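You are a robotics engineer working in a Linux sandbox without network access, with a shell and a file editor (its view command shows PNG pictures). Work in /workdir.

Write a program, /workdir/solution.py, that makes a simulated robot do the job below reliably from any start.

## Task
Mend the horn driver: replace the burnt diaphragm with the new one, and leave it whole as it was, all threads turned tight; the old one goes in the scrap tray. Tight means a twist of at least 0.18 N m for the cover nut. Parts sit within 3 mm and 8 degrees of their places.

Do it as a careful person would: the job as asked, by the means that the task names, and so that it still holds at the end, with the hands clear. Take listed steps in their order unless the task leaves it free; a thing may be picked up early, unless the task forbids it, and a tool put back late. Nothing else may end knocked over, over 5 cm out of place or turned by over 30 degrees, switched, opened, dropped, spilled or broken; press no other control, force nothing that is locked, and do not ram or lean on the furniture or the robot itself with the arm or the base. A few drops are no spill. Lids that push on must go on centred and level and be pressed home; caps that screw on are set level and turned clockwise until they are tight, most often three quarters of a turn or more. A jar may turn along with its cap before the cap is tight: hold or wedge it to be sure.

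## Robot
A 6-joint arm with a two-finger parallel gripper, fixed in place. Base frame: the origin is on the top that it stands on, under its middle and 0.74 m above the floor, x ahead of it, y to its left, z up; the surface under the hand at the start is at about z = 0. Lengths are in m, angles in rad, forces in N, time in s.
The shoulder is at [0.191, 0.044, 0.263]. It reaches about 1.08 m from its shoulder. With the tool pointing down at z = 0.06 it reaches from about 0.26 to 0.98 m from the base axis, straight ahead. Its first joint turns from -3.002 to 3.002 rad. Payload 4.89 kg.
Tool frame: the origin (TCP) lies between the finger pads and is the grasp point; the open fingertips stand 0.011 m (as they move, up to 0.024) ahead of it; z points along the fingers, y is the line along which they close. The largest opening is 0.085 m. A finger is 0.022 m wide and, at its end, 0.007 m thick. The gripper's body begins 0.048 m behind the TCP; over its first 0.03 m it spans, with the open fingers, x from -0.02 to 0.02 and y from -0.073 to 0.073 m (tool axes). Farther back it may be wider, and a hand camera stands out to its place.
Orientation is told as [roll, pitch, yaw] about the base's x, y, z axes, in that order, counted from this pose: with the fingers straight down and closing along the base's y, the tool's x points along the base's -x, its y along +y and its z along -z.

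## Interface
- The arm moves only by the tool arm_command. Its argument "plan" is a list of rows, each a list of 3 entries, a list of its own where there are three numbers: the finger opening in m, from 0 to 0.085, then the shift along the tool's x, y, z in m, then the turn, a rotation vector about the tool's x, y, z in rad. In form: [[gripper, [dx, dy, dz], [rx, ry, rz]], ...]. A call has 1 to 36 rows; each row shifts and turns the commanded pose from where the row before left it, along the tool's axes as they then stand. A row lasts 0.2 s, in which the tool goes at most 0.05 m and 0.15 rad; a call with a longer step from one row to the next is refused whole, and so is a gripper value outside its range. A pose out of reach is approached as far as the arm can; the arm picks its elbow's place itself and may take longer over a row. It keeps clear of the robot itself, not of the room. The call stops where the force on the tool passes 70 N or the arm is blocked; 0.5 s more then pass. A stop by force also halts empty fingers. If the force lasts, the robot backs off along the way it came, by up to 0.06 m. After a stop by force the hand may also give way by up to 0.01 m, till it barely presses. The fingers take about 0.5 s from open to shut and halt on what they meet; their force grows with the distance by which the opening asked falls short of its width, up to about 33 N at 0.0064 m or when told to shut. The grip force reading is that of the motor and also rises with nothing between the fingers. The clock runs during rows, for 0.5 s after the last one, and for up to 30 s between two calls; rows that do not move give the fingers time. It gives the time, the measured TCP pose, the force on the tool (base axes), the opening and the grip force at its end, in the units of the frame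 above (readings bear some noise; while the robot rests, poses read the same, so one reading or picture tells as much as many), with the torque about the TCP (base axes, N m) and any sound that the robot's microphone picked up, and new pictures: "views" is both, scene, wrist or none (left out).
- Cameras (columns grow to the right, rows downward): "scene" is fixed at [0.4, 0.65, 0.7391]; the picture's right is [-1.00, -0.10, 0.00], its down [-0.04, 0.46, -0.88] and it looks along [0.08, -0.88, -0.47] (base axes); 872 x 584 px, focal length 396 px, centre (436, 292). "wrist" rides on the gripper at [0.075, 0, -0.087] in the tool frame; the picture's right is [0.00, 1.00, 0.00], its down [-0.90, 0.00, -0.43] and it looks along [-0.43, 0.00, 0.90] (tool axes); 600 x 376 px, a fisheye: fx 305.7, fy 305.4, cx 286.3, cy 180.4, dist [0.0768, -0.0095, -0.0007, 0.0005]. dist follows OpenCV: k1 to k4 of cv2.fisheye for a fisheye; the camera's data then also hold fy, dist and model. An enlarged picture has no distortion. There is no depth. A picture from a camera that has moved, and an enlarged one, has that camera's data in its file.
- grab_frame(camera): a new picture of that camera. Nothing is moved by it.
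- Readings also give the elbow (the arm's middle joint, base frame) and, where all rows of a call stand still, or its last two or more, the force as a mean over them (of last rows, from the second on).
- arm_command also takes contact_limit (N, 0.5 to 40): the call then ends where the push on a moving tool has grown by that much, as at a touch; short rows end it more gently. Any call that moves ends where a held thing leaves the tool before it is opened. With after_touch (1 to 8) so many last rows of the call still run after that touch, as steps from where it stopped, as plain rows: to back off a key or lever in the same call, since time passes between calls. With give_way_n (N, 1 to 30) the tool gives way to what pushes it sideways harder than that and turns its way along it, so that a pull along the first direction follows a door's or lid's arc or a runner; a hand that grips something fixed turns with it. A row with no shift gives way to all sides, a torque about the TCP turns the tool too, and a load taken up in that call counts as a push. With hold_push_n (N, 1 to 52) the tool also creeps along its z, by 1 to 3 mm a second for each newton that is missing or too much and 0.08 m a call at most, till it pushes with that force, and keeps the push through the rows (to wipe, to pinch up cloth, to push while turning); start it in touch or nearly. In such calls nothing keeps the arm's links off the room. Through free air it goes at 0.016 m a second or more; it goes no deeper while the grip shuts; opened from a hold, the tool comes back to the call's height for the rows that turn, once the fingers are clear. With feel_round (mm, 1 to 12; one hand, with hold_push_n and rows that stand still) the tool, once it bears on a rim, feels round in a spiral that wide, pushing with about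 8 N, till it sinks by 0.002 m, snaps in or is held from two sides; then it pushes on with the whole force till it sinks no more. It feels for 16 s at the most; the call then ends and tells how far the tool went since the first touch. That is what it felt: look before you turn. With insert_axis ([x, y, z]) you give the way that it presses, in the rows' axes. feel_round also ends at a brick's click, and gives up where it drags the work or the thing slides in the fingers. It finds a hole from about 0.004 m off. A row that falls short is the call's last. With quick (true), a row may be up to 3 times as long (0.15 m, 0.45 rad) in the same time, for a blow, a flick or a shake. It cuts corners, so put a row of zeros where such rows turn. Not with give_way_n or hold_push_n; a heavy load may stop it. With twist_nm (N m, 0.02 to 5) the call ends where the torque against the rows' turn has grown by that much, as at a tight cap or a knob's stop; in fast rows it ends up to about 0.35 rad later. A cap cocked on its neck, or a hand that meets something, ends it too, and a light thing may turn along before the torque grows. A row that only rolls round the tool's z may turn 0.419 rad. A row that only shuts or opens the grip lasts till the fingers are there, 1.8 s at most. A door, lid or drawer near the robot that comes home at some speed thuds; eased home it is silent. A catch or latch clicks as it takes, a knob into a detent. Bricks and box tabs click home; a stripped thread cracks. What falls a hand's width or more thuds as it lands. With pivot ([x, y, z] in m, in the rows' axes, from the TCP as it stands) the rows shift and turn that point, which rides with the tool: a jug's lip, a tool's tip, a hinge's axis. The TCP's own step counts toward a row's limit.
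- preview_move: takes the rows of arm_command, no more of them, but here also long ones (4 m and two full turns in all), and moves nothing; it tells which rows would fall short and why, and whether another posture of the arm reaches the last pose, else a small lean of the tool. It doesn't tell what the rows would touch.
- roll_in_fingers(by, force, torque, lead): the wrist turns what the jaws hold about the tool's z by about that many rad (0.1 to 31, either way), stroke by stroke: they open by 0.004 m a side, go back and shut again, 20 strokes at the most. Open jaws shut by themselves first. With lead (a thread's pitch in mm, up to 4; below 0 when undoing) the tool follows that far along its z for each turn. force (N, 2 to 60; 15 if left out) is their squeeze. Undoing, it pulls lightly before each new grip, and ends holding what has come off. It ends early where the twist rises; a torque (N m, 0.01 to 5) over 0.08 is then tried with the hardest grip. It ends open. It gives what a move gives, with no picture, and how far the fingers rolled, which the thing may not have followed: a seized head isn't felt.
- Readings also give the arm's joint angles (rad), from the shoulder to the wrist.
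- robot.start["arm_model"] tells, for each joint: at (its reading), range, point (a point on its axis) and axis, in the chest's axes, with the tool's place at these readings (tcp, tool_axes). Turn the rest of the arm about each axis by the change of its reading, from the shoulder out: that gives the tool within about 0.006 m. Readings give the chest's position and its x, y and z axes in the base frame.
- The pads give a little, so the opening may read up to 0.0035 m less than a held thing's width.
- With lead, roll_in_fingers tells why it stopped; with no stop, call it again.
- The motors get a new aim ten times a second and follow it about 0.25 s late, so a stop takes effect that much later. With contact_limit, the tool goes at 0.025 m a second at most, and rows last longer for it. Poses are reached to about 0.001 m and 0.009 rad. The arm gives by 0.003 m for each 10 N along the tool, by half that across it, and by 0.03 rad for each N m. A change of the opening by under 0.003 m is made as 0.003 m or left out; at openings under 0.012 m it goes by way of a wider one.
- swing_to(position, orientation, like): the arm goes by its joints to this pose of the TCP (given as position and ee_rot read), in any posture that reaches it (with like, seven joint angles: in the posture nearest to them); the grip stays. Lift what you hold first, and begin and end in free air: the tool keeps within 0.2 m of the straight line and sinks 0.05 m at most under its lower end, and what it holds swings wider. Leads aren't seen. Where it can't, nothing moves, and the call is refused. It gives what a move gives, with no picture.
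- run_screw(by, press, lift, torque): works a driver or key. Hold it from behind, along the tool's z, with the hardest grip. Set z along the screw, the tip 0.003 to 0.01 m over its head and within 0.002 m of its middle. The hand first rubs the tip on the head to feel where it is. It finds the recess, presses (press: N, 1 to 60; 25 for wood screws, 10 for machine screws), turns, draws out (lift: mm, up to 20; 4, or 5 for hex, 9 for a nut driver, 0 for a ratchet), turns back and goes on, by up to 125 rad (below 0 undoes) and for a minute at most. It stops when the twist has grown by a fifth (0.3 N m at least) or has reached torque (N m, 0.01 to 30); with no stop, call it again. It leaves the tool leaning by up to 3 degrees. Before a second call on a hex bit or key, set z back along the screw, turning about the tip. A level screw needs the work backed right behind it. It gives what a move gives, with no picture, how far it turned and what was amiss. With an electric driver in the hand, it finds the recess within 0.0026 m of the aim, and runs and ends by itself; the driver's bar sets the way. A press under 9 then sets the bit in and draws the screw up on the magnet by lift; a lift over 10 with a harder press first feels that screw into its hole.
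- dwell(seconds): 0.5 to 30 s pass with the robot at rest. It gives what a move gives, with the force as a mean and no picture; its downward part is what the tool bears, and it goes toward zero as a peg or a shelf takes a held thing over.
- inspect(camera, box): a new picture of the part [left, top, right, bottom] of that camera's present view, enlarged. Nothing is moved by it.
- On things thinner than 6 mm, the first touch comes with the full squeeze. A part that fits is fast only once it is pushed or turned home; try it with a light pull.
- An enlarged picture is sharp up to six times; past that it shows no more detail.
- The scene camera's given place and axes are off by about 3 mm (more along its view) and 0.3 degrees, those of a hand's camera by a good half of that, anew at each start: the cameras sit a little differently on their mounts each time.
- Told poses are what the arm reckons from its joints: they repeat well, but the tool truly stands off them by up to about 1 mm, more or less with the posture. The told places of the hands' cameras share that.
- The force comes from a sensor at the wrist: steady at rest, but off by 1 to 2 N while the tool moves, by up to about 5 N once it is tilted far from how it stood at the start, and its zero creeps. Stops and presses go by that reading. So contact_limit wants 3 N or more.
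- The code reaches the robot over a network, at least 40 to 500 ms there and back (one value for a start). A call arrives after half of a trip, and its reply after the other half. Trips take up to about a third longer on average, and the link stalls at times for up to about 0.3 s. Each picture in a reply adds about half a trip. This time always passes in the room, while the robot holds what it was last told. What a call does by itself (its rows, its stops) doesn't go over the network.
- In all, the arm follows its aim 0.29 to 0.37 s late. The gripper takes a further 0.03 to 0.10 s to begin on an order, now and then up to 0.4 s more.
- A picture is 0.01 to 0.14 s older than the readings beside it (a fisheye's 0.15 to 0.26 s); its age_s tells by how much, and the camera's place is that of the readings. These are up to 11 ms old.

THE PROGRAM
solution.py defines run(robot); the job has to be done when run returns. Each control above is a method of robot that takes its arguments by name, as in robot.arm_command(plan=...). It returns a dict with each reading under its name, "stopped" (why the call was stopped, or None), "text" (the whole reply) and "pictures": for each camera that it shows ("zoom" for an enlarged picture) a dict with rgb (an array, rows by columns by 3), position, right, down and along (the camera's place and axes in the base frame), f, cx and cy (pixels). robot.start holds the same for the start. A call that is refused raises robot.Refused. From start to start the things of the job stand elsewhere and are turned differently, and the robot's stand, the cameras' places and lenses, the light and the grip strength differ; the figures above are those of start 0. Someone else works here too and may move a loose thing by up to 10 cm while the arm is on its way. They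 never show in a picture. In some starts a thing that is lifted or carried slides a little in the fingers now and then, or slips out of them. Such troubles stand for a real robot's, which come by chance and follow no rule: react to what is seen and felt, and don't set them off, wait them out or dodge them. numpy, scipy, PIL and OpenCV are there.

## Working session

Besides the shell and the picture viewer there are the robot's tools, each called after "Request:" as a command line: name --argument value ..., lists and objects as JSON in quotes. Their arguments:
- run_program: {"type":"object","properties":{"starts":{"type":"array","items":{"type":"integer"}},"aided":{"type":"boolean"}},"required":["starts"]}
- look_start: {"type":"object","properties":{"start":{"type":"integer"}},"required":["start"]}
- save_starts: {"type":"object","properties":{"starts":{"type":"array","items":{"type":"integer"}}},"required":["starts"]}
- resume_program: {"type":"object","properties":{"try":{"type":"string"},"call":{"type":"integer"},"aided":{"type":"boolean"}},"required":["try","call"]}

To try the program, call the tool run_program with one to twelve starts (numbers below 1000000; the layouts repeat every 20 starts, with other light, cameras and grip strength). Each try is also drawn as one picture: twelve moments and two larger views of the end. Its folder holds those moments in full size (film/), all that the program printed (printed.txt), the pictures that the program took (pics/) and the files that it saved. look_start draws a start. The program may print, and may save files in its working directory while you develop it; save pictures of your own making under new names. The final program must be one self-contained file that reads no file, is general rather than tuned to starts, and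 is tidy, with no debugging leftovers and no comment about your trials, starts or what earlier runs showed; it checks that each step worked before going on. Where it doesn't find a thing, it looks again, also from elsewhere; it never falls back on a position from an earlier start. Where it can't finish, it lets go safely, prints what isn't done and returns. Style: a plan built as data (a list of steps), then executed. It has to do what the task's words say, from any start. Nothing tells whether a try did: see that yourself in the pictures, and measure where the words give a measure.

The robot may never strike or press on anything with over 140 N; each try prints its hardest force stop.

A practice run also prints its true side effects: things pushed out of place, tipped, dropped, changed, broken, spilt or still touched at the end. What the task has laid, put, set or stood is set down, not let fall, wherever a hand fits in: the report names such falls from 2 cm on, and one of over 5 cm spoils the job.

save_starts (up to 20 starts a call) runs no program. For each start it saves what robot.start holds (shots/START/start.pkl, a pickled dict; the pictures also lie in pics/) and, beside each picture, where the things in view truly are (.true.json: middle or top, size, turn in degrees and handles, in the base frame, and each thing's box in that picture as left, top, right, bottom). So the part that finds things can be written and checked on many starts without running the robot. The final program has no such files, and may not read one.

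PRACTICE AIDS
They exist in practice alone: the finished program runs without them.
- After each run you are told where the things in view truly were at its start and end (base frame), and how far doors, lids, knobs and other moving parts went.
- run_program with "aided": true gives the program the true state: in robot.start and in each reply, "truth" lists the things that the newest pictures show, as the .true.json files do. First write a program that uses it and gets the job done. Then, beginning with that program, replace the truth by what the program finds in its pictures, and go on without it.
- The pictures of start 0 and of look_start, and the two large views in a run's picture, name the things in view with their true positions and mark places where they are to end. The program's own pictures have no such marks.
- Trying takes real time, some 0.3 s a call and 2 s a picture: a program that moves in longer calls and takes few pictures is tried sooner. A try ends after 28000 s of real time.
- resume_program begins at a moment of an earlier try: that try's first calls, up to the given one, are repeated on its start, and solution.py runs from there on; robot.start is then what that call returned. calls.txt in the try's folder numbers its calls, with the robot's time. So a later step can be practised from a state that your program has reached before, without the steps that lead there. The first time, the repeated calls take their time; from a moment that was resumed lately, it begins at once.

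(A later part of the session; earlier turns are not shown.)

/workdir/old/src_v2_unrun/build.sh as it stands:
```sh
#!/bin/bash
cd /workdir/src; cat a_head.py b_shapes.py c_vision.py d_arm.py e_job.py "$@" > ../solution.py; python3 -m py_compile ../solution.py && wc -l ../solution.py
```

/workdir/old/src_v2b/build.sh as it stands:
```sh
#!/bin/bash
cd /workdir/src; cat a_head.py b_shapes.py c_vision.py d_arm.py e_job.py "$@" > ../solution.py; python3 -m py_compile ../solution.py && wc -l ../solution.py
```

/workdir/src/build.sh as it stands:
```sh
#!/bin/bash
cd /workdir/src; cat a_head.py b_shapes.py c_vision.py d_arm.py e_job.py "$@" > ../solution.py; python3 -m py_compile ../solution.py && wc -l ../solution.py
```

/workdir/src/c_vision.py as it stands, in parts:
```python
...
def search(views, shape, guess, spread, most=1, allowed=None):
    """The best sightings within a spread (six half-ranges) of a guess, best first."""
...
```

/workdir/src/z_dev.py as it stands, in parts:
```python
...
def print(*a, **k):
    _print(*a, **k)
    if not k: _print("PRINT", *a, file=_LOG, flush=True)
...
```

Request:
run_program --starts '[1013,1000,1008,1017]' --aided true

```text
start 1013: the program ran to its end; ended at 816 s after 484 calls; force stops 0; side effects: none; picture: runs/036_start1013/film.png
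truly, at the start (base frame, m): new diaphragm middle [0.333, -0.301, 0.009], turned 27.0 degrees; driver cover middle [0.495, -0.141, 0.052], turned -45.0 degrees; cover nut middle [0.518, -0.119, 0.06], turned -45.0 degrees; cover nut middle [0.447, -0.138, 0.06], turned -45.0 degrees; cover nut middle [0.499, -0.189, 0.06], turned -45.0 degrees; scrap top [0.318, 0.114, 0.004], turned -8.0 degrees; driver leaflet middle [0.64, 0.167, 0.133], turned -58.0 degrees; scrap tray middle [0.318, 0.114, 0.015], turned -8.0 degrees; driver magnet middle [0.488, -0.148, 0.028], turned -45.0 degrees; parts bin middle [0.354, 0.509, 0.063], turned -41.0 degrees
truly, at the end (base frame, m): new diaphragm middle [0.333, -0.301, 0.009], turned 27.0 degrees; driver cover middle [0.495, -0.141, 0.052], turned -45.0 degrees; cover nut middle [0.34, 0.037, 0.012], turned -107.0 degrees; cover nut middle [0.447, -0.138, 0.06], turned -45.0 degrees; cover nut middle [0.499, -0.189, 0.06], turned -45.0 degrees; scrap top [0.318, 0.114, 0.004], turned -8.0 degrees; scrap tray middle [0.318, 0.114, 0.015], turned -8.0 degrees; driver magnet middle [0.488, -0.148, 0.028], turned -45.0 degrees; driver leaflet middle [0.64, 0.167, 0.133], turned -58.0 degrees
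draw clear
draw clear
draw clear
right driver: the fingers met something on the way to the nut 1
draw clear
draw clear
draw clear
right driver: the fingers met something on the way to the nut 1
draw clear
draw clear
draw clear
right driver: the fingers met something on the way to the nut 1
Not done: right driver; upset; right in; say.

start 1000: the program ran to its end; ended at 856 s after 431 calls; force stops 0; side effects: none; picture: runs/036_start1000/film.png
truly, at the start (base frame, m): new diaphragm middle [0.446, -0.188, 0.009], turned -1.0 degrees; driver cover middle [0.389, -0.46, 0.052], turned 135.0 degrees; cover nut middle [0.366, -0.482, 0.06], turned 135.0 degrees; cover nut middle [0.437, -0.463, 0.06], turned 135.0 degrees; cover nut middle [0.385, -0.412, 0.06], turned 135.0 degrees; scrap top [0.62, -0.598, 0.004], turned 171.0 degrees; driver leaflet middle [0.201, -0.703, 0.133], turned 148.0 degrees; stock carton middle [-0.255, -0.368, 0.07], turned 140.0 degrees
truly, at the end (base frame, m): new diaphragm middle [0.446, -0.188, 0.009], turned -1.0 degrees; driver cover middle [0.389, -0.46, 0.052], turned 135.0 degrees; cover nut middle [0.49, -0.349, 0.016], turned 35.0 degrees; cover nut middle [0.436, -0.464, 0.06], turned 135.0 degrees; cover nut middle [0.385, -0.412, 0.06], turned 135.0 degrees; scrap top [0.621, -0.596, 0.004], turned 171.0 degrees; driver magnet middle [0.396, -0.453, 0.028], turned 135.0 degrees; scrap tray middle [0.621, -0.596, 0.015], turned 171.0 degrees
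upset: the part left the fingers
right driver: the fingers met something on the way to the nut 1
draw clear
right driver: the nut 1 is not between the fingers
q5 range [0.944, 2.183]
The driver is mended and the burnt diaphragm is in the scrap tray.

start 1008: the program ran to its end; ended at 708 s after 349 calls; force stops 0; side effects: none; picture: runs/036_start1008/film.png
truly, at the start (base frame, m): new diaphragm middle [0.371, -0.533, 0.009], turned -37.0 degrees; driver cover middle [0.25, -0.55, 0.052], turned -90.0 degrees; cover nut middle [0.282, -0.55, 0.06], turned -90.0 degrees; cover nut middle [0.219, -0.514, 0.06], turned -90.0 degrees; cover nut middle [0.219, -0.586, 0.06], turned -90.0 degrees; scrap top [0.199, -0.303, 0.004], turned -102.0 degrees; parts bin middle [0.61, 0.01, 0.063], turned -86.0 degrees; driver leaflet middle [0.574, -0.468, 0.133], turned -106.0 degrees; scrap tray middle [0.199, -0.303, 0.015], turned -102.0 degrees
truly, at the end (base frame, m): new diaphragm middle [0.371, -0.533, 0.009], turned -37.0 degrees; driver cover middle [0.25, -0.55, 0.052], turned -90.0 degrees; cover nut middle [0.12, -0.488, 0.016], turned 151.0 degrees; cover nut middle [0.219, -0.514, 0.06], turned -90.0 degrees; cover nut middle [0.219, -0.586, 0.06], turned -90.0 degrees; scrap top [0.198, -0.305, 0.004], turned -102.0 degrees; driver magnet middle [0.24, -0.55, 0.028], turned -90.0 degrees; scrap tray middle [0.198, -0.305, 0.015], turned -102.0 degrees
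draw clear
draw clear
q5 range [1.068, 2.117]
The driver is mended and the burnt diaphragm is in the scrap tray.

start 1017: the program ran to its end; ended at 1125 s after 531 calls; force stops 0; side effects: none; picture: runs/036_start1017/film.png
truly, at the start (base frame, m): new diaphragm middle [0.309, -0.699, 0.009], turned 1.0 degrees; driver cover middle [0.25, -0.55, 0.052], turned -90.0 degrees; cover nut middle [0.282, -0.55, 0.06], turned -90.0 degrees; cover nut middle [0.219, -0.514, 0.06], turned -90.0 degrees; cover nut middle [0.219, -0.586, 0.06], turned -90.0 degrees; scrap top [0.284, -0.207, 0.004], turned -114.0 degrees
truly, at the end (base frame, m): new diaphragm middle [0.309, -0.699, 0.009], turned 1.0 degrees; driver cover middle [0.25, -0.55, 0.052], turned -90.0 degrees; cover nut middle [0.25, -0.369, 0.016], turned 83.0 degrees; cover nut middle [0.219, -0.514, 0.06], turned -90.0 degrees; cover nut middle [0.219, -0.586, 0.06], turned -90.0 degrees; scrap top [0.284, -0.207, 0.004], turned -114.0 degrees; scrap tray middle [0.284, -0.207, 0.015], turned -114.0 degrees; driver magnet middle [0.24, -0.55, 0.028], turned -90.0 degrees; driver leaflet middle [0.54, -0.653, 0.133], turned -85.0 degrees
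right driver: the part left the fingers
upset: the part left the fingers
upset: a pose is out of reach
q5 range [0.96, 2.204]
The driver is mended and the burnt diaphragm is in the scrap tray.
```

```bash
cd /workdir && python3 - <<'EOF'
import re,glob,collections
g=collections.defaultdict(list)
for f in glob.glob('/workdir/runs/0[23][0-9]_*/log.txt'):
    if int(f.split('/')[3][:3])<22: continue
    name=None; L=open(f).read().split('\n'); prev=''
    for i,l in enumerate(L):
        if l.startswith('PICK'): name=re.sub(r' \d','',l.split(' ',1)[1].strip())
        if " arm_ " in l:
            if name and "'contact_limit': 6" in prev and " arm_ 3 " in l:
                g[name].append(round(float(re.search(r"gap ([\d.]+)",l).group(1))-{'nut':0.026,'cover':0.057}.get(name,0.048),4)); name=None
            prev=l
for k,v in g.items(): v=[x for x in sorted(v) if abs(x)<0.003]; print(k,len(v),v[:3],v[-6:])
EOF
L=runs/036_start1013/log.txt; n=$(grep -n "PRINT draw clear" $L | head -1 | cut -d: -f1); sed -n "$((n-9)),$((n+30))p" $L | grep -E "PRINT|-> |MOVED|arm_|preview" | cut -c1-260 | head -14
L=runs/036_start1000/log.txt; for n in $(grep -n "PRINT right driver" $L | cut -d: -f1); do echo; sed -n "$((n-14)),$((n))p" $L | grep -E "PRINT|-> |MOVED|contact_l|arm_ 3|search.*e0.[6-9]" | cut -c1-160; done
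```

```text
nut 526 [-0.0019, -0.0012, -0.0009] [0.0001, 0.0001, 0.0001, 0.0001, 0.0001, 0.0021]
cover 95 [-0.0006, -0.0006, -0.0004] [-0.0001, -0.0001, -0.0001, -0.0001, -0.0001, 0.0002]
clamp ring 78 [-0.0005, -0.0001, -0.0001] [0.0001, 0.0001, 0.0001, 0.0001, 0.0001, 0.0001]
burnt diaphragm 43 [-0.0005, -0.0005, -0.0005] [0.0001, 0.0001, 0.0001, 0.0001, 0.0001, 0.0001]
new diaphragm 40 [-0.0005, -0.0005, -0.0005] [0.0, 0.0001, 0.0001, 0.0001, 0.0001, 0.0001]
   -> True (0.3549 0.0355 0.0093 yaw 74.8 tilt 78.6)
   310 preview would fall short: row 4, 5 (row 4: the arm would meet the robot's body; short by 0.044 m and 0.052 rad; no clear posture
   311 preview would fall short: row 5 (row 5: the arm would meet the robot's body; short by 0.048 m and 0.0 rad; no clear posture reac
   312 preview would fall short: row 4, 5 (row 4: the arm would meet the robot's body; short by 0.065 m and 0.175 rad; another posture 
   313 preview would fall short: row 9, 10 (row 9: joint 6 at its end (1 is at the shoulder); short by 0.087 m and 0.489 rad; no clear 
   -> (0.3292 0.0518 0.0322 yaw 169.4 tilt 29.4)
PRINT draw clear
   315 preview would fall short: row 5, 6 (row 5: the arm would meet the robot's body; short by 0.007 m and 0.0 rad; no clear posture r
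   316 preview would fall short: row 8, 9 (row 8: the arm would meet the robot's body; short by 0.007 m and 0.0 rad; no clear posture r
   318 arm_ 3  t 622.9 [0.3551, 0.035, 0.2005] [-0.002, 0.002, 0.419] F [0.21, -0.02, 0.4] Tz -0.01 gap 0.0853 q6 -0.766 
   322 arm_ 16  t 627.8 [0.3552, 0.0349, 0.2003] [0.0, -0.003, -1.154] F [0.26, -0.35, 0.41] Tz -0.02 gap 0.0853 q6 0.806 
   -> True (0.3540 0.0354 0.0113 yaw 76.1 tilt 77.0)
   324 preview would fall short: row 4, 5 (row 4: the arm would meet the robot's body; short by 0.063 m and 0.175 rad; another posture 
   325 preview would fall short: row 4, 5 (row 4: the arm would meet the robot's body; short by 0.043 m and 0.052 rad; another posture 

       search cover nut (0.2666 -0.6040 0.0067 yaw 111.3 tilt 47.4) e0.77 b1.00 a1.00 TRUE [0.259, -0.612] foot -0.006 yaw -73.0 tilt 47
       search cover nut (0.2667 -0.6042 0.0063 yaw 70.3 tilt 48.2) e0.64 b1.00 a0.90 TRUE [0.259, -0.612] foot -0.006 yaw -73.0 tilt 47
   -> True (0.2666 -0.6040 0.0067 yaw 175.4 tilt 47.4)
   -> (0.2468 -0.6213 0.0421 yaw 41.2 tilt 17.2)
   -> (0.2468 -0.6213 0.0421 yaw 41.2 tilt 17.2)
   163 arm_ 6 {'contact_limit': 6} t 321.8 [0.242, -0.6258, 0.0633] [0.0, 0.291, -2.426] F [0.8, -1.3, 0.0] Tz 0.07 gap 0.0365 q6 0.827 stopped in row 3: the fo
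PRINT right driver: the fingers met something on the way to the nut 1

       search cover nut (0.3278 -0.5382 0.0005 yaw 143.8 tilt 14.1) e0.64 b0.91 a1.00 TRUE [0.335, -0.537] foot 0.0 yaw -76.0 tilt 180
       search cover nut (0.3349 -0.5368 0.0323 yaw 144.6 tilt 176.1) e0.85 b1.00 a1.00 TRUE [0.335, -0.537] foot 0.0 yaw -76.0 tilt 180
   -> True (0.3349 -0.5368 0.0323 yaw -95.1 tilt 176.1)
   -> (0.3297 -0.5326 0.0291 yaw 144.3 tilt 17.3)
   -> (0.3297 -0.5326 0.0291 yaw 144.3 tilt 17.3)
   287 arm_ 10 {'contact_limit': 6} t 571.5 [0.3298, -0.5326, 0.0291] [0.031, -0.304, -0.62] F [1.1, -0.7, -0.8] Tz 0.04 gap 0.0355 q6 -0.791 
   288 arm_ 3  t 573.0 [0.3298, -0.5325, 0.029] [0.031, -0.298, -0.625] F [0.96, -0.67, -0.75] Tz 0.02 gap 0.0135 q6 -0.784 
PRINT right driver: the nut 1 is not between the fingers
```

```bash
cd /workdir && src/build.sh z_dev.py
```

```text
1589 ../solution.py
```

Request:
run_program --starts '[68972,206593,149394,488315,615816,324197,500078,713719,134640,753261,327802,18183]' --aided false

```text
start 68972: the program ran to its end; ended at 868 s after 379 calls; force stops 0; side effects: none; picture: runs/037_start68972/film.png
truly, at the start (base frame, m): new diaphragm middle [0.283, -0.644, 0.009], turned 121.0 degrees; driver cover middle [0.248, -0.53, 0.052], turned 135.0 degrees; cover nut middle [0.225, -0.553, 0.06], turned 135.0 degrees; cover nut middle [0.295, -0.534, 0.06], turned 135.0 degrees; cover nut middle [0.244, -0.483, 0.06], turned 135.0 degrees; scrap top [0.485, -0.754, 0.004], turned 135.0 degrees; driver magnet middle [0.255, -0.523, 0.028], turned 135.0 degrees
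truly, at the end (base frame, m): driver cover middle [0.247, -0.529, 0.052], turned 135.0 degrees; cover nut middle [0.225, -0.552, 0.06], turned 125.0 degrees; cover nut middle [0.295, -0.532, 0.06], turned 112.0 degrees; cover nut middle [0.243, -0.481, 0.06], turned 125.0 degrees; burnt diaphragm middle [0.486, -0.753, 0.013], turned 136.0 degrees; scrap top [0.485, -0.754, 0.004], turned 135.0 degrees; driver magnet middle [0.254, -0.522, 0.028], turned 135.0 degrees; driver leaflet middle [-0.041, -0.673, 0.133], turned 149.0 degrees; scrap tray middle [0.485, -0.754, 0.015], turned 135.0 degrees
The driver is mended and the burnt diaphragm is in the scrap tray.

start 206593: the program ran to its end; ended at 1063 s after 399 calls; force stops 0; side effects: none; picture: runs/037_start206593/film.png
truly, at the start (base frame, m): new diaphragm middle [0.333, -0.301, 0.009], turned 27.0 degrees; driver cover middle [0.495, -0.141, 0.052], turned -45.0 degrees; cover nut middle [0.518, -0.119, 0.06], turned -45.0 degrees; cover nut middle [0.447, -0.138, 0.06], turned -45.0 degrees; cover nut middle [0.499, -0.189, 0.06], turned -45.0 degrees; scrap top [0.318, 0.114, 0.004], turned -8.0 degrees; driver magnet middle [0.488, -0.148, 0.028], turned -45.0 degrees
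truly, at the end (base frame, m): driver cover middle [0.493, -0.141, 0.052], turned -45.0 degrees; cover nut middle [0.516, -0.117, 0.06], turned 62.0 degrees; cover nut middle [0.445, -0.137, 0.06], turned 67.0 degrees; cover nut middle [0.497, -0.188, 0.06], turned 68.0 degrees; burnt diaphragm middle [0.317, 0.114, 0.013], turned 135.0 degrees; scrap top [0.318, 0.114, 0.004], turned -8.0 degrees; driver magnet middle [0.486, -0.147, 0.028], turned -44.0 degrees; driver leaflet middle [0.64, 0.167, 0.133], turned -58.0 degrees; scrap tray middle [0.318, 0.114, 0.015], turned -8.0 degrees
The driver is mended and the burnt diaphragm is in the scrap tray.

start 149394: the program ran to its end; ended at 1068 s after 398 calls; force stops 0; side effects: none; picture: runs/037_start149394/film.png
truly, at the start (base frame, m): new diaphragm middle [0.465, -0.262, 0.009], turned -114.0 degrees; driver cover middle [0.6, -0.25, 0.052], turned 180.0 degrees; cover nut middle [0.6, -0.282, 0.06], turned 180.0 degrees; cover nut middle [0.636, -0.219, 0.06], turned 180.0 degrees; cover nut middle [0.564, -0.219, 0.06], turned 180.0 degrees; scrap top [0.923, -0.221, 0.004], turned -170.0 degrees
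truly, at the end (base frame, m): driver cover middle [0.6, -0.25, 0.052], turned -180.0 degrees; cover nut middle [0.599, -0.281, 0.06], turned 169.0 degrees; cover nut middle [0.635, -0.218, 0.06], turned 153.0 degrees; cover nut middle [0.563, -0.218, 0.06], turned 157.0 degrees; burnt diaphragm middle [0.923, -0.221, 0.013], turned -180.0 degrees; scrap top [0.923, -0.221, 0.004], turned -170.0 degrees; driver magnet middle [0.599, -0.239, 0.028], turned -180.0 degrees; driver leaflet middle [0.512, -0.521, 0.133], turned -177.0 degrees; scrap tray middle [0.923, -0.221, 0.015], turned -170.0 degrees
The driver is mended and the burnt diaphragm is in the scrap tray.

start 488315: the program ran to its end; ended at 972 s after 434 calls; force stops 0; side effects: none; picture: runs/037_start488315/film.png
truly, at the start (base frame, m): new diaphragm middle [0.19, -0.827, 0.009], turned 22.0 degrees; driver cover middle [0.2, -0.6, 0.052], turned -90.0 degrees; cover nut middle [0.232, -0.6, 0.06], turned -90.0 degrees; cover nut middle [0.169, -0.564, 0.06], turned -90.0 degrees; cover nut middle [0.169, -0.636, 0.06], turned -90.0 degrees; scrap top [0.282, -0.349, 0.004], turned -61.0 degrees; driver magnet middle [0.19, -0.6, 0.028], turned -90.0 degrees; driver leaflet middle [0.469, -0.682, 0.133], turned -84.0 degrees; scrap tray middle [0.282, -0.349, 0.015], turned -61.0 degrees
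truly, at the end (base frame, m): driver cover middle [0.226, -0.575, 0.052], turned -89.0 degrees; cover nut middle [0.257, -0.575, 0.06], turned 31.0 degrees; cover nut middle [0.194, -0.539, 0.06], turned 29.0 degrees; cover nut middle [0.195, -0.612, 0.06], turned 28.0 degrees; burnt diaphragm middle [0.282, -0.35, 0.013], turned -89.0 degrees; scrap top [0.282, -0.349, 0.004], turned -61.0 degrees; driver magnet middle [0.215, -0.575, 0.028], turned -89.0 degrees; driver leaflet middle [0.469, -0.682, 0.133], turned -84.0 degrees; scrap tray middle [0.282, -0.349, 0.015], turned -61.0 degrees
lift off the cover: the part left the fingers
The driver is mended and the burnt diaphragm is in the scrap tray.

start 615816: the program ran to its end; ended at 995 s after 430 calls; force stops 0; side effects: none; picture: runs/037_start615816/film.png
truly, at the start (base frame, m): new diaphragm middle [0.247, 0.578, 0.009], turned -69.0 degrees; driver cover middle [0.15, 0.6, 0.052], turned -90.0 degrees; cover nut middle [0.182, 0.6, 0.06], turned -90.0 degrees; cover nut middle [0.119, 0.636, 0.06], turned -90.0 degrees; cover nut middle [0.119, 0.564, 0.06], turned -90.0 degrees; scrap top [0.106, 0.826, 0.004], turned -125.0 degrees; driver leaflet middle [0.402, 0.503, 0.133], turned -90.0 degrees; driver magnet middle [0.14, 0.6, 0.028], turned -90.0 degrees
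truly, at the end (base frame, m): driver cover middle [0.149, 0.6, 0.052], turned -90.0 degrees; cover nut middle [0.181, 0.6, 0.06], turned -118.0 degrees; cover nut middle [0.118, 0.636, 0.06], turned -127.0 degrees; cover nut middle [0.119, 0.564, 0.06], turned -127.0 degrees; burnt diaphragm middle [0.106, 0.828, 0.013], turned -90.0 degrees; scrap top [0.106, 0.827, 0.004], turned -125.0 degrees; driver magnet middle [0.139, 0.6, 0.028], turned -90.0 degrees; driver leaflet middle [0.402, 0.503, 0.133], turned -90.0 degrees; scrap tray middle [0.106, 0.827, 0.015], turned -125.0 degrees
unscrew nut 2: the nut 2 does not come away
screw nut 2 on tight: the part left the fingers
The driver is mended and the burnt diaphragm is in the scrap tray.

start 324197: the program ran to its end; ended at 927 s after 397 calls; force stops 0; side effects: none; picture: runs/037_start324197/film.png
truly, at the start (base frame, m): new diaphragm middle [0.309, -0.699, 0.009], turned 1.0 degrees; driver cover middle [0.25, -0.55, 0.052], turned -90.0 degrees; cover nut middle [0.282, -0.55, 0.06], turned -90.0 degrees; cover nut middle [0.219, -0.514, 0.06], turned -90.0 degrees; cover nut middle [0.219, -0.586, 0.06], turned -90.0 degrees; scrap top [0.284, -0.207, 0.004], turned -114.0 degrees; driver magnet middle [0.24, -0.55, 0.028], turned -90.0 degrees
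truly, at the end (base frame, m): driver cover middle [0.25, -0.549, 0.052], turned -89.0 degrees; cover nut middle [0.282, -0.549, 0.06], turned 28.0 degrees; cover nut middle [0.219, -0.513, 0.06], turned 30.0 degrees; cover nut middle [0.22, -0.585, 0.06], turned 25.0 degrees; burnt diaphragm middle [0.284, -0.207, 0.013], turned -90.0 degrees; scrap top [0.284, -0.207, 0.004], turned -114.0 degrees; driver magnet middle [0.24, -0.549, 0.028], turned -89.0 degrees; driver leaflet middle [0.54, -0.653, 0.133], turned -85.0 degrees; scrap tray middle [0.284, -0.207, 0.015], turned -114.0 degrees
screw nut 2 on tight: the part left the fingers
The driver is mended and the burnt diaphragm is in the scrap tray.

start 500078: the program ran to its end; ended at 904 s after 448 calls; force stops 0; side effects: none; picture: runs/037_start500078/film.png
truly, at the start (base frame, m): new diaphragm middle [0.191, -0.313, 0.009], turned -85.0 degrees; driver cover middle [0.2, -0.5, 0.052], turned -90.0 degrees; cover nut middle [0.232, -0.5, 0.06], turned -90.0 degrees; cover nut middle [0.169, -0.464, 0.06], turned -90.0 degrees; cover nut middle [0.169, -0.536, 0.06], turned -90.0 degrees; scrap top [0.368, -0.293, 0.004], turned -76.0 degrees; driver magnet middle [0.19, -0.5, 0.028], turned -90.0 degrees; scrap tray middle [0.368, -0.293, 0.015], turned -76.0 degrees
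truly, at the end (base frame, m): driver cover middle [0.2, -0.499, 0.052], turned -91.0 degrees; cover nut middle [0.232, -0.5, 0.06], turned 19.0 degrees; cover nut middle [0.169, -0.463, 0.06], turned 25.0 degrees; cover nut middle [0.169, -0.535, 0.06], turned 25.0 degrees; burnt diaphragm middle [0.368, -0.295, 0.013], turned -90.0 degrees; scrap top [0.368, -0.293, 0.004], turned -76.0 degrees; driver magnet middle [0.19, -0.499, 0.028], turned -91.0 degrees; driver leaflet middle [0.49, -0.634, 0.133], turned -99.0 degrees; scrap tray middle [0.368, -0.293, 0.015], turned -76.0 degrees
The driver is mended and the burnt diaphragm is in the scrap tray.

start 713719: the program ran to its end; ended at 922 s after 392 calls; force stops 0; side effects: none; picture: runs/037_start713719/film.png
truly, at the start (base frame, m): new diaphragm middle [0.129, -0.314, 0.009], turned -108.0 degrees; driver cover middle [0.25, -0.45, 0.052], turned -90.0 degrees; cover nut middle [0.282, -0.45, 0.06], turned -90.0 degrees; cover nut middle [0.219, -0.414, 0.06], turned -90.0 degrees; cover nut middle [0.219, -0.486, 0.06], turned -90.0 degrees; scrap top [0.263, -0.225, 0.004], turned -118.0 degrees; driver leaflet middle [0.497, -0.485, 0.133], turned -99.0 degrees; scrap tray middle [0.263, -0.225, 0.015], turned -118.0 degrees; parts bin middle [0.61, 0.11, 0.063], turned -86.0 degrees
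truly, at the end (base frame, m): driver cover middle [0.25, -0.448, 0.052], turned -90.0 degrees; cover nut middle [0.282, -0.448, 0.06], turned 17.0 degrees; cover nut middle [0.219, -0.412, 0.06], turned 27.0 degrees; cover nut middle [0.219, -0.485, 0.06], turned 30.0 degrees; burnt diaphragm middle [0.262, -0.226, 0.013], turned -90.0 degrees; scrap top [0.263, -0.225, 0.004], turned -118.0 degrees; driver magnet middle [0.24, -0.448, 0.028], turned -90.0 degrees; driver leaflet middle [0.497, -0.485, 0.133], turned -99.0 degrees; scrap tray middle [0.263, -0.225, 0.015], turned -118.0 degrees
The driver is mended and the burnt diaphragm is in the scrap tray.

start 134640: the program ran to its end; ended at 1001 s after 418 calls; force stops 0; side effects: none; picture: runs/037_start134640/film.png
truly, at the start (base frame, m): new diaphragm middle [0.446, -0.188, 0.009], turned -1.0 degrees; driver cover middle [0.389, -0.46, 0.052], turned 135.0 degrees; cover nut middle [0.366, -0.482, 0.06], turned 135.0 degrees; cover nut middle [0.437, -0.463, 0.06], turned 135.0 degrees; cover nut middle [0.385, -0.412, 0.06], turned 135.0 degrees; scrap top [0.62, -0.598, 0.004], turned 171.0 degrees; driver magnet middle [0.396, -0.453, 0.028], turned 135.0 degrees; scrap tray middle [0.62, -0.598, 0.015], turned 171.0 degrees; driver leaflet middle [0.201, -0.703, 0.133], turned 148.0 degrees
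truly, at the end (base frame, m): driver cover middle [0.388, -0.458, 0.052], turned 136.0 degrees; cover nut middle [0.366, -0.481, 0.06], turned 101.0 degrees; cover nut middle [0.436, -0.461, 0.06], turned 108.0 degrees; cover nut middle [0.384, -0.411, 0.06], turned 100.0 degrees; burnt diaphragm middle [0.62, -0.598, 0.013], turned 135.0 degrees; scrap top [0.62, -0.598, 0.004], turned 171.0 degrees; driver magnet middle [0.395, -0.451, 0.028], turned 136.0 degrees; driver leaflet middle [0.201, -0.703, 0.133], turned 148.0 degrees; scrap tray middle [0.62, -0.598, 0.015], turned 171.0 degrees
screw nut 3 on tight: the part left the fingers
The driver is mended and the burnt diaphragm is in the scrap tray.

start 753261: the program ran to its end; ended at 906 s after 375 calls; force stops 0; side effects: none; picture: runs/037_start753261/film.png
truly, at the start (base frame, m): new diaphragm middle [0.594, -0.266, 0.009], turned 87.0 degrees; driver cover middle [0.6, -0.15, 0.052], turned -180.0 degrees; cover nut middle [0.6, -0.182, 0.06], turned -180.0 degrees; cover nut middle [0.636, -0.119, 0.06], turned -180.0 degrees; cover nut middle [0.564, -0.119, 0.06], turned -180.0 degrees; scrap top [0.929, -0.178, 0.004], turned 153.0 degrees; driver magnet middle [0.6, -0.14, 0.028], turned 180.0 degrees; scrap tray middle [0.929, -0.178, 0.015], turned 153.0 degrees
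truly, at the end (base frame, m): driver cover middle [0.599, -0.149, 0.052], turned -180.0 degrees; cover nut middle [0.598, -0.181, 0.06], turned 156.0 degrees; cover nut middle [0.635, -0.118, 0.06], turned 145.0 degrees; cover nut middle [0.562, -0.118, 0.06], turned 147.0 degrees; burnt diaphragm middle [0.93, -0.176, 0.013], turned -180.0 degrees; scrap top [0.93, -0.178, 0.004], turned 153.0 degrees; driver magnet middle [0.598, -0.139, 0.028], turned 180.0 degrees; driver leaflet middle [0.534, -0.452, 0.133], turned 170.0 degrees; scrap tray middle [0.93, -0.178, 0.015], turned 153.0 degrees
The driver is mended and the burnt diaphragm is in the scrap tray.

start 327802: the program ran to its end; ended at 947 s after 377 calls; force stops 0; side effects: none; picture: runs/037_start327802/film.png
truly, at the start (base frame, m): new diaphragm middle [0.559, -0.481, 0.009], turned -5.0 degrees; driver cover middle [0.46, -0.389, 0.052], turned 135.0 degrees; cover nut middle [0.437, -0.412, 0.06], turned 135.0 degrees; cover nut middle [0.507, -0.393, 0.06], turned 135.0 degrees; cover nut middle [0.456, -0.341, 0.06], turned 135.0 degrees; scrap top [0.656, -0.672, 0.004], turned 175.0 degrees; driver leaflet middle [0.293, -0.697, 0.133], turned 139.0 degrees; driver magnet middle [0.467, -0.382, 0.028], turned 135.0 degrees
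truly, at the end (base frame, m): driver cover middle [0.459, -0.388, 0.052], turned 135.0 degrees; cover nut middle [0.436, -0.41, 0.06], turned 99.0 degrees; cover nut middle [0.506, -0.392, 0.06], turned 65.0 degrees; cover nut middle [0.455, -0.34, 0.06], turned 84.0 degrees; burnt diaphragm middle [0.656, -0.672, 0.013], turned 135.0 degrees; scrap top [0.656, -0.672, 0.004], turned 175.0 degrees; driver magnet middle [0.466, -0.381, 0.028], turned 134.0 degrees; driver leaflet middle [0.293, -0.697, 0.133], turned 139.0 degrees; scrap tray middle [0.656, -0.672, 0.015], turned 175.0 degrees
The driver is mended and the burnt diaphragm is in the scrap tray.

start 18183: the program ran to its end; ended at 1042 s after 395 calls; force stops 0; side effects: none; picture: runs/037_start18183/film.png
truly, at the start (base frame, m): new diaphragm middle [0.31, -0.507, 0.009], turned -95.0 degrees; driver cover middle [0.2, -0.6, 0.052], turned -90.0 degrees; cover nut middle [0.232, -0.6, 0.06], turned -90.0 degrees; cover nut middle [0.169, -0.564, 0.06], turned -90.0 degrees; cover nut middle [0.169, -0.636, 0.06], turned -90.0 degrees; scrap top [0.195, -0.264, 0.004], turned -105.0 degrees; driver magnet middle [0.19, -0.6, 0.028], turned -90.0 degrees
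truly, at the end (base frame, m): driver cover middle [0.2, -0.598, 0.052], turned -91.0 degrees; cover nut middle [0.232, -0.599, 0.06], turned 33.0 degrees; cover nut middle [0.169, -0.563, 0.06], turned 41.0 degrees; cover nut middle [0.169, -0.635, 0.06], turned 28.0 degrees; burnt diaphragm middle [0.194, -0.264, 0.013], turned -90.0 degrees; scrap top [0.195, -0.264, 0.004], turned -105.0 degrees; driver magnet middle [0.19, -0.599, 0.028], turned -90.0 degrees; driver leaflet middle [0.525, -0.669, 0.133], turned -91.0 degrees; scrap tray middle [0.195, -0.264, 0.015], turned -105.0 degrees
lift off the cover: the part left the fingers
The driver is mended and the burnt diaphragm is in the scrap tray.
```

```bash
cd /workdir; ls runs | tail -15; ls runs/037_start488315; cat runs/037_start488315/printed.txt | tail -30; wc -l runs/037_start488315/log.txt
```

```text
036_start1008
036_start1013
036_start1017
037_start134640
037_start149394
037_start18183
037_start206593
037_start324197
037_start327802
037_start488315
037_start500078
037_start615816
037_start68972
037_start713719
037_start753261
calls.txt
film
film.png
log.txt
map.png
pics
printed.txt
solution.py
lift off the cover: the part left the fingers
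The driver is mended and the burnt diaphragm is in the scrap tray.
748 runs/037_start488315/log.txt
```

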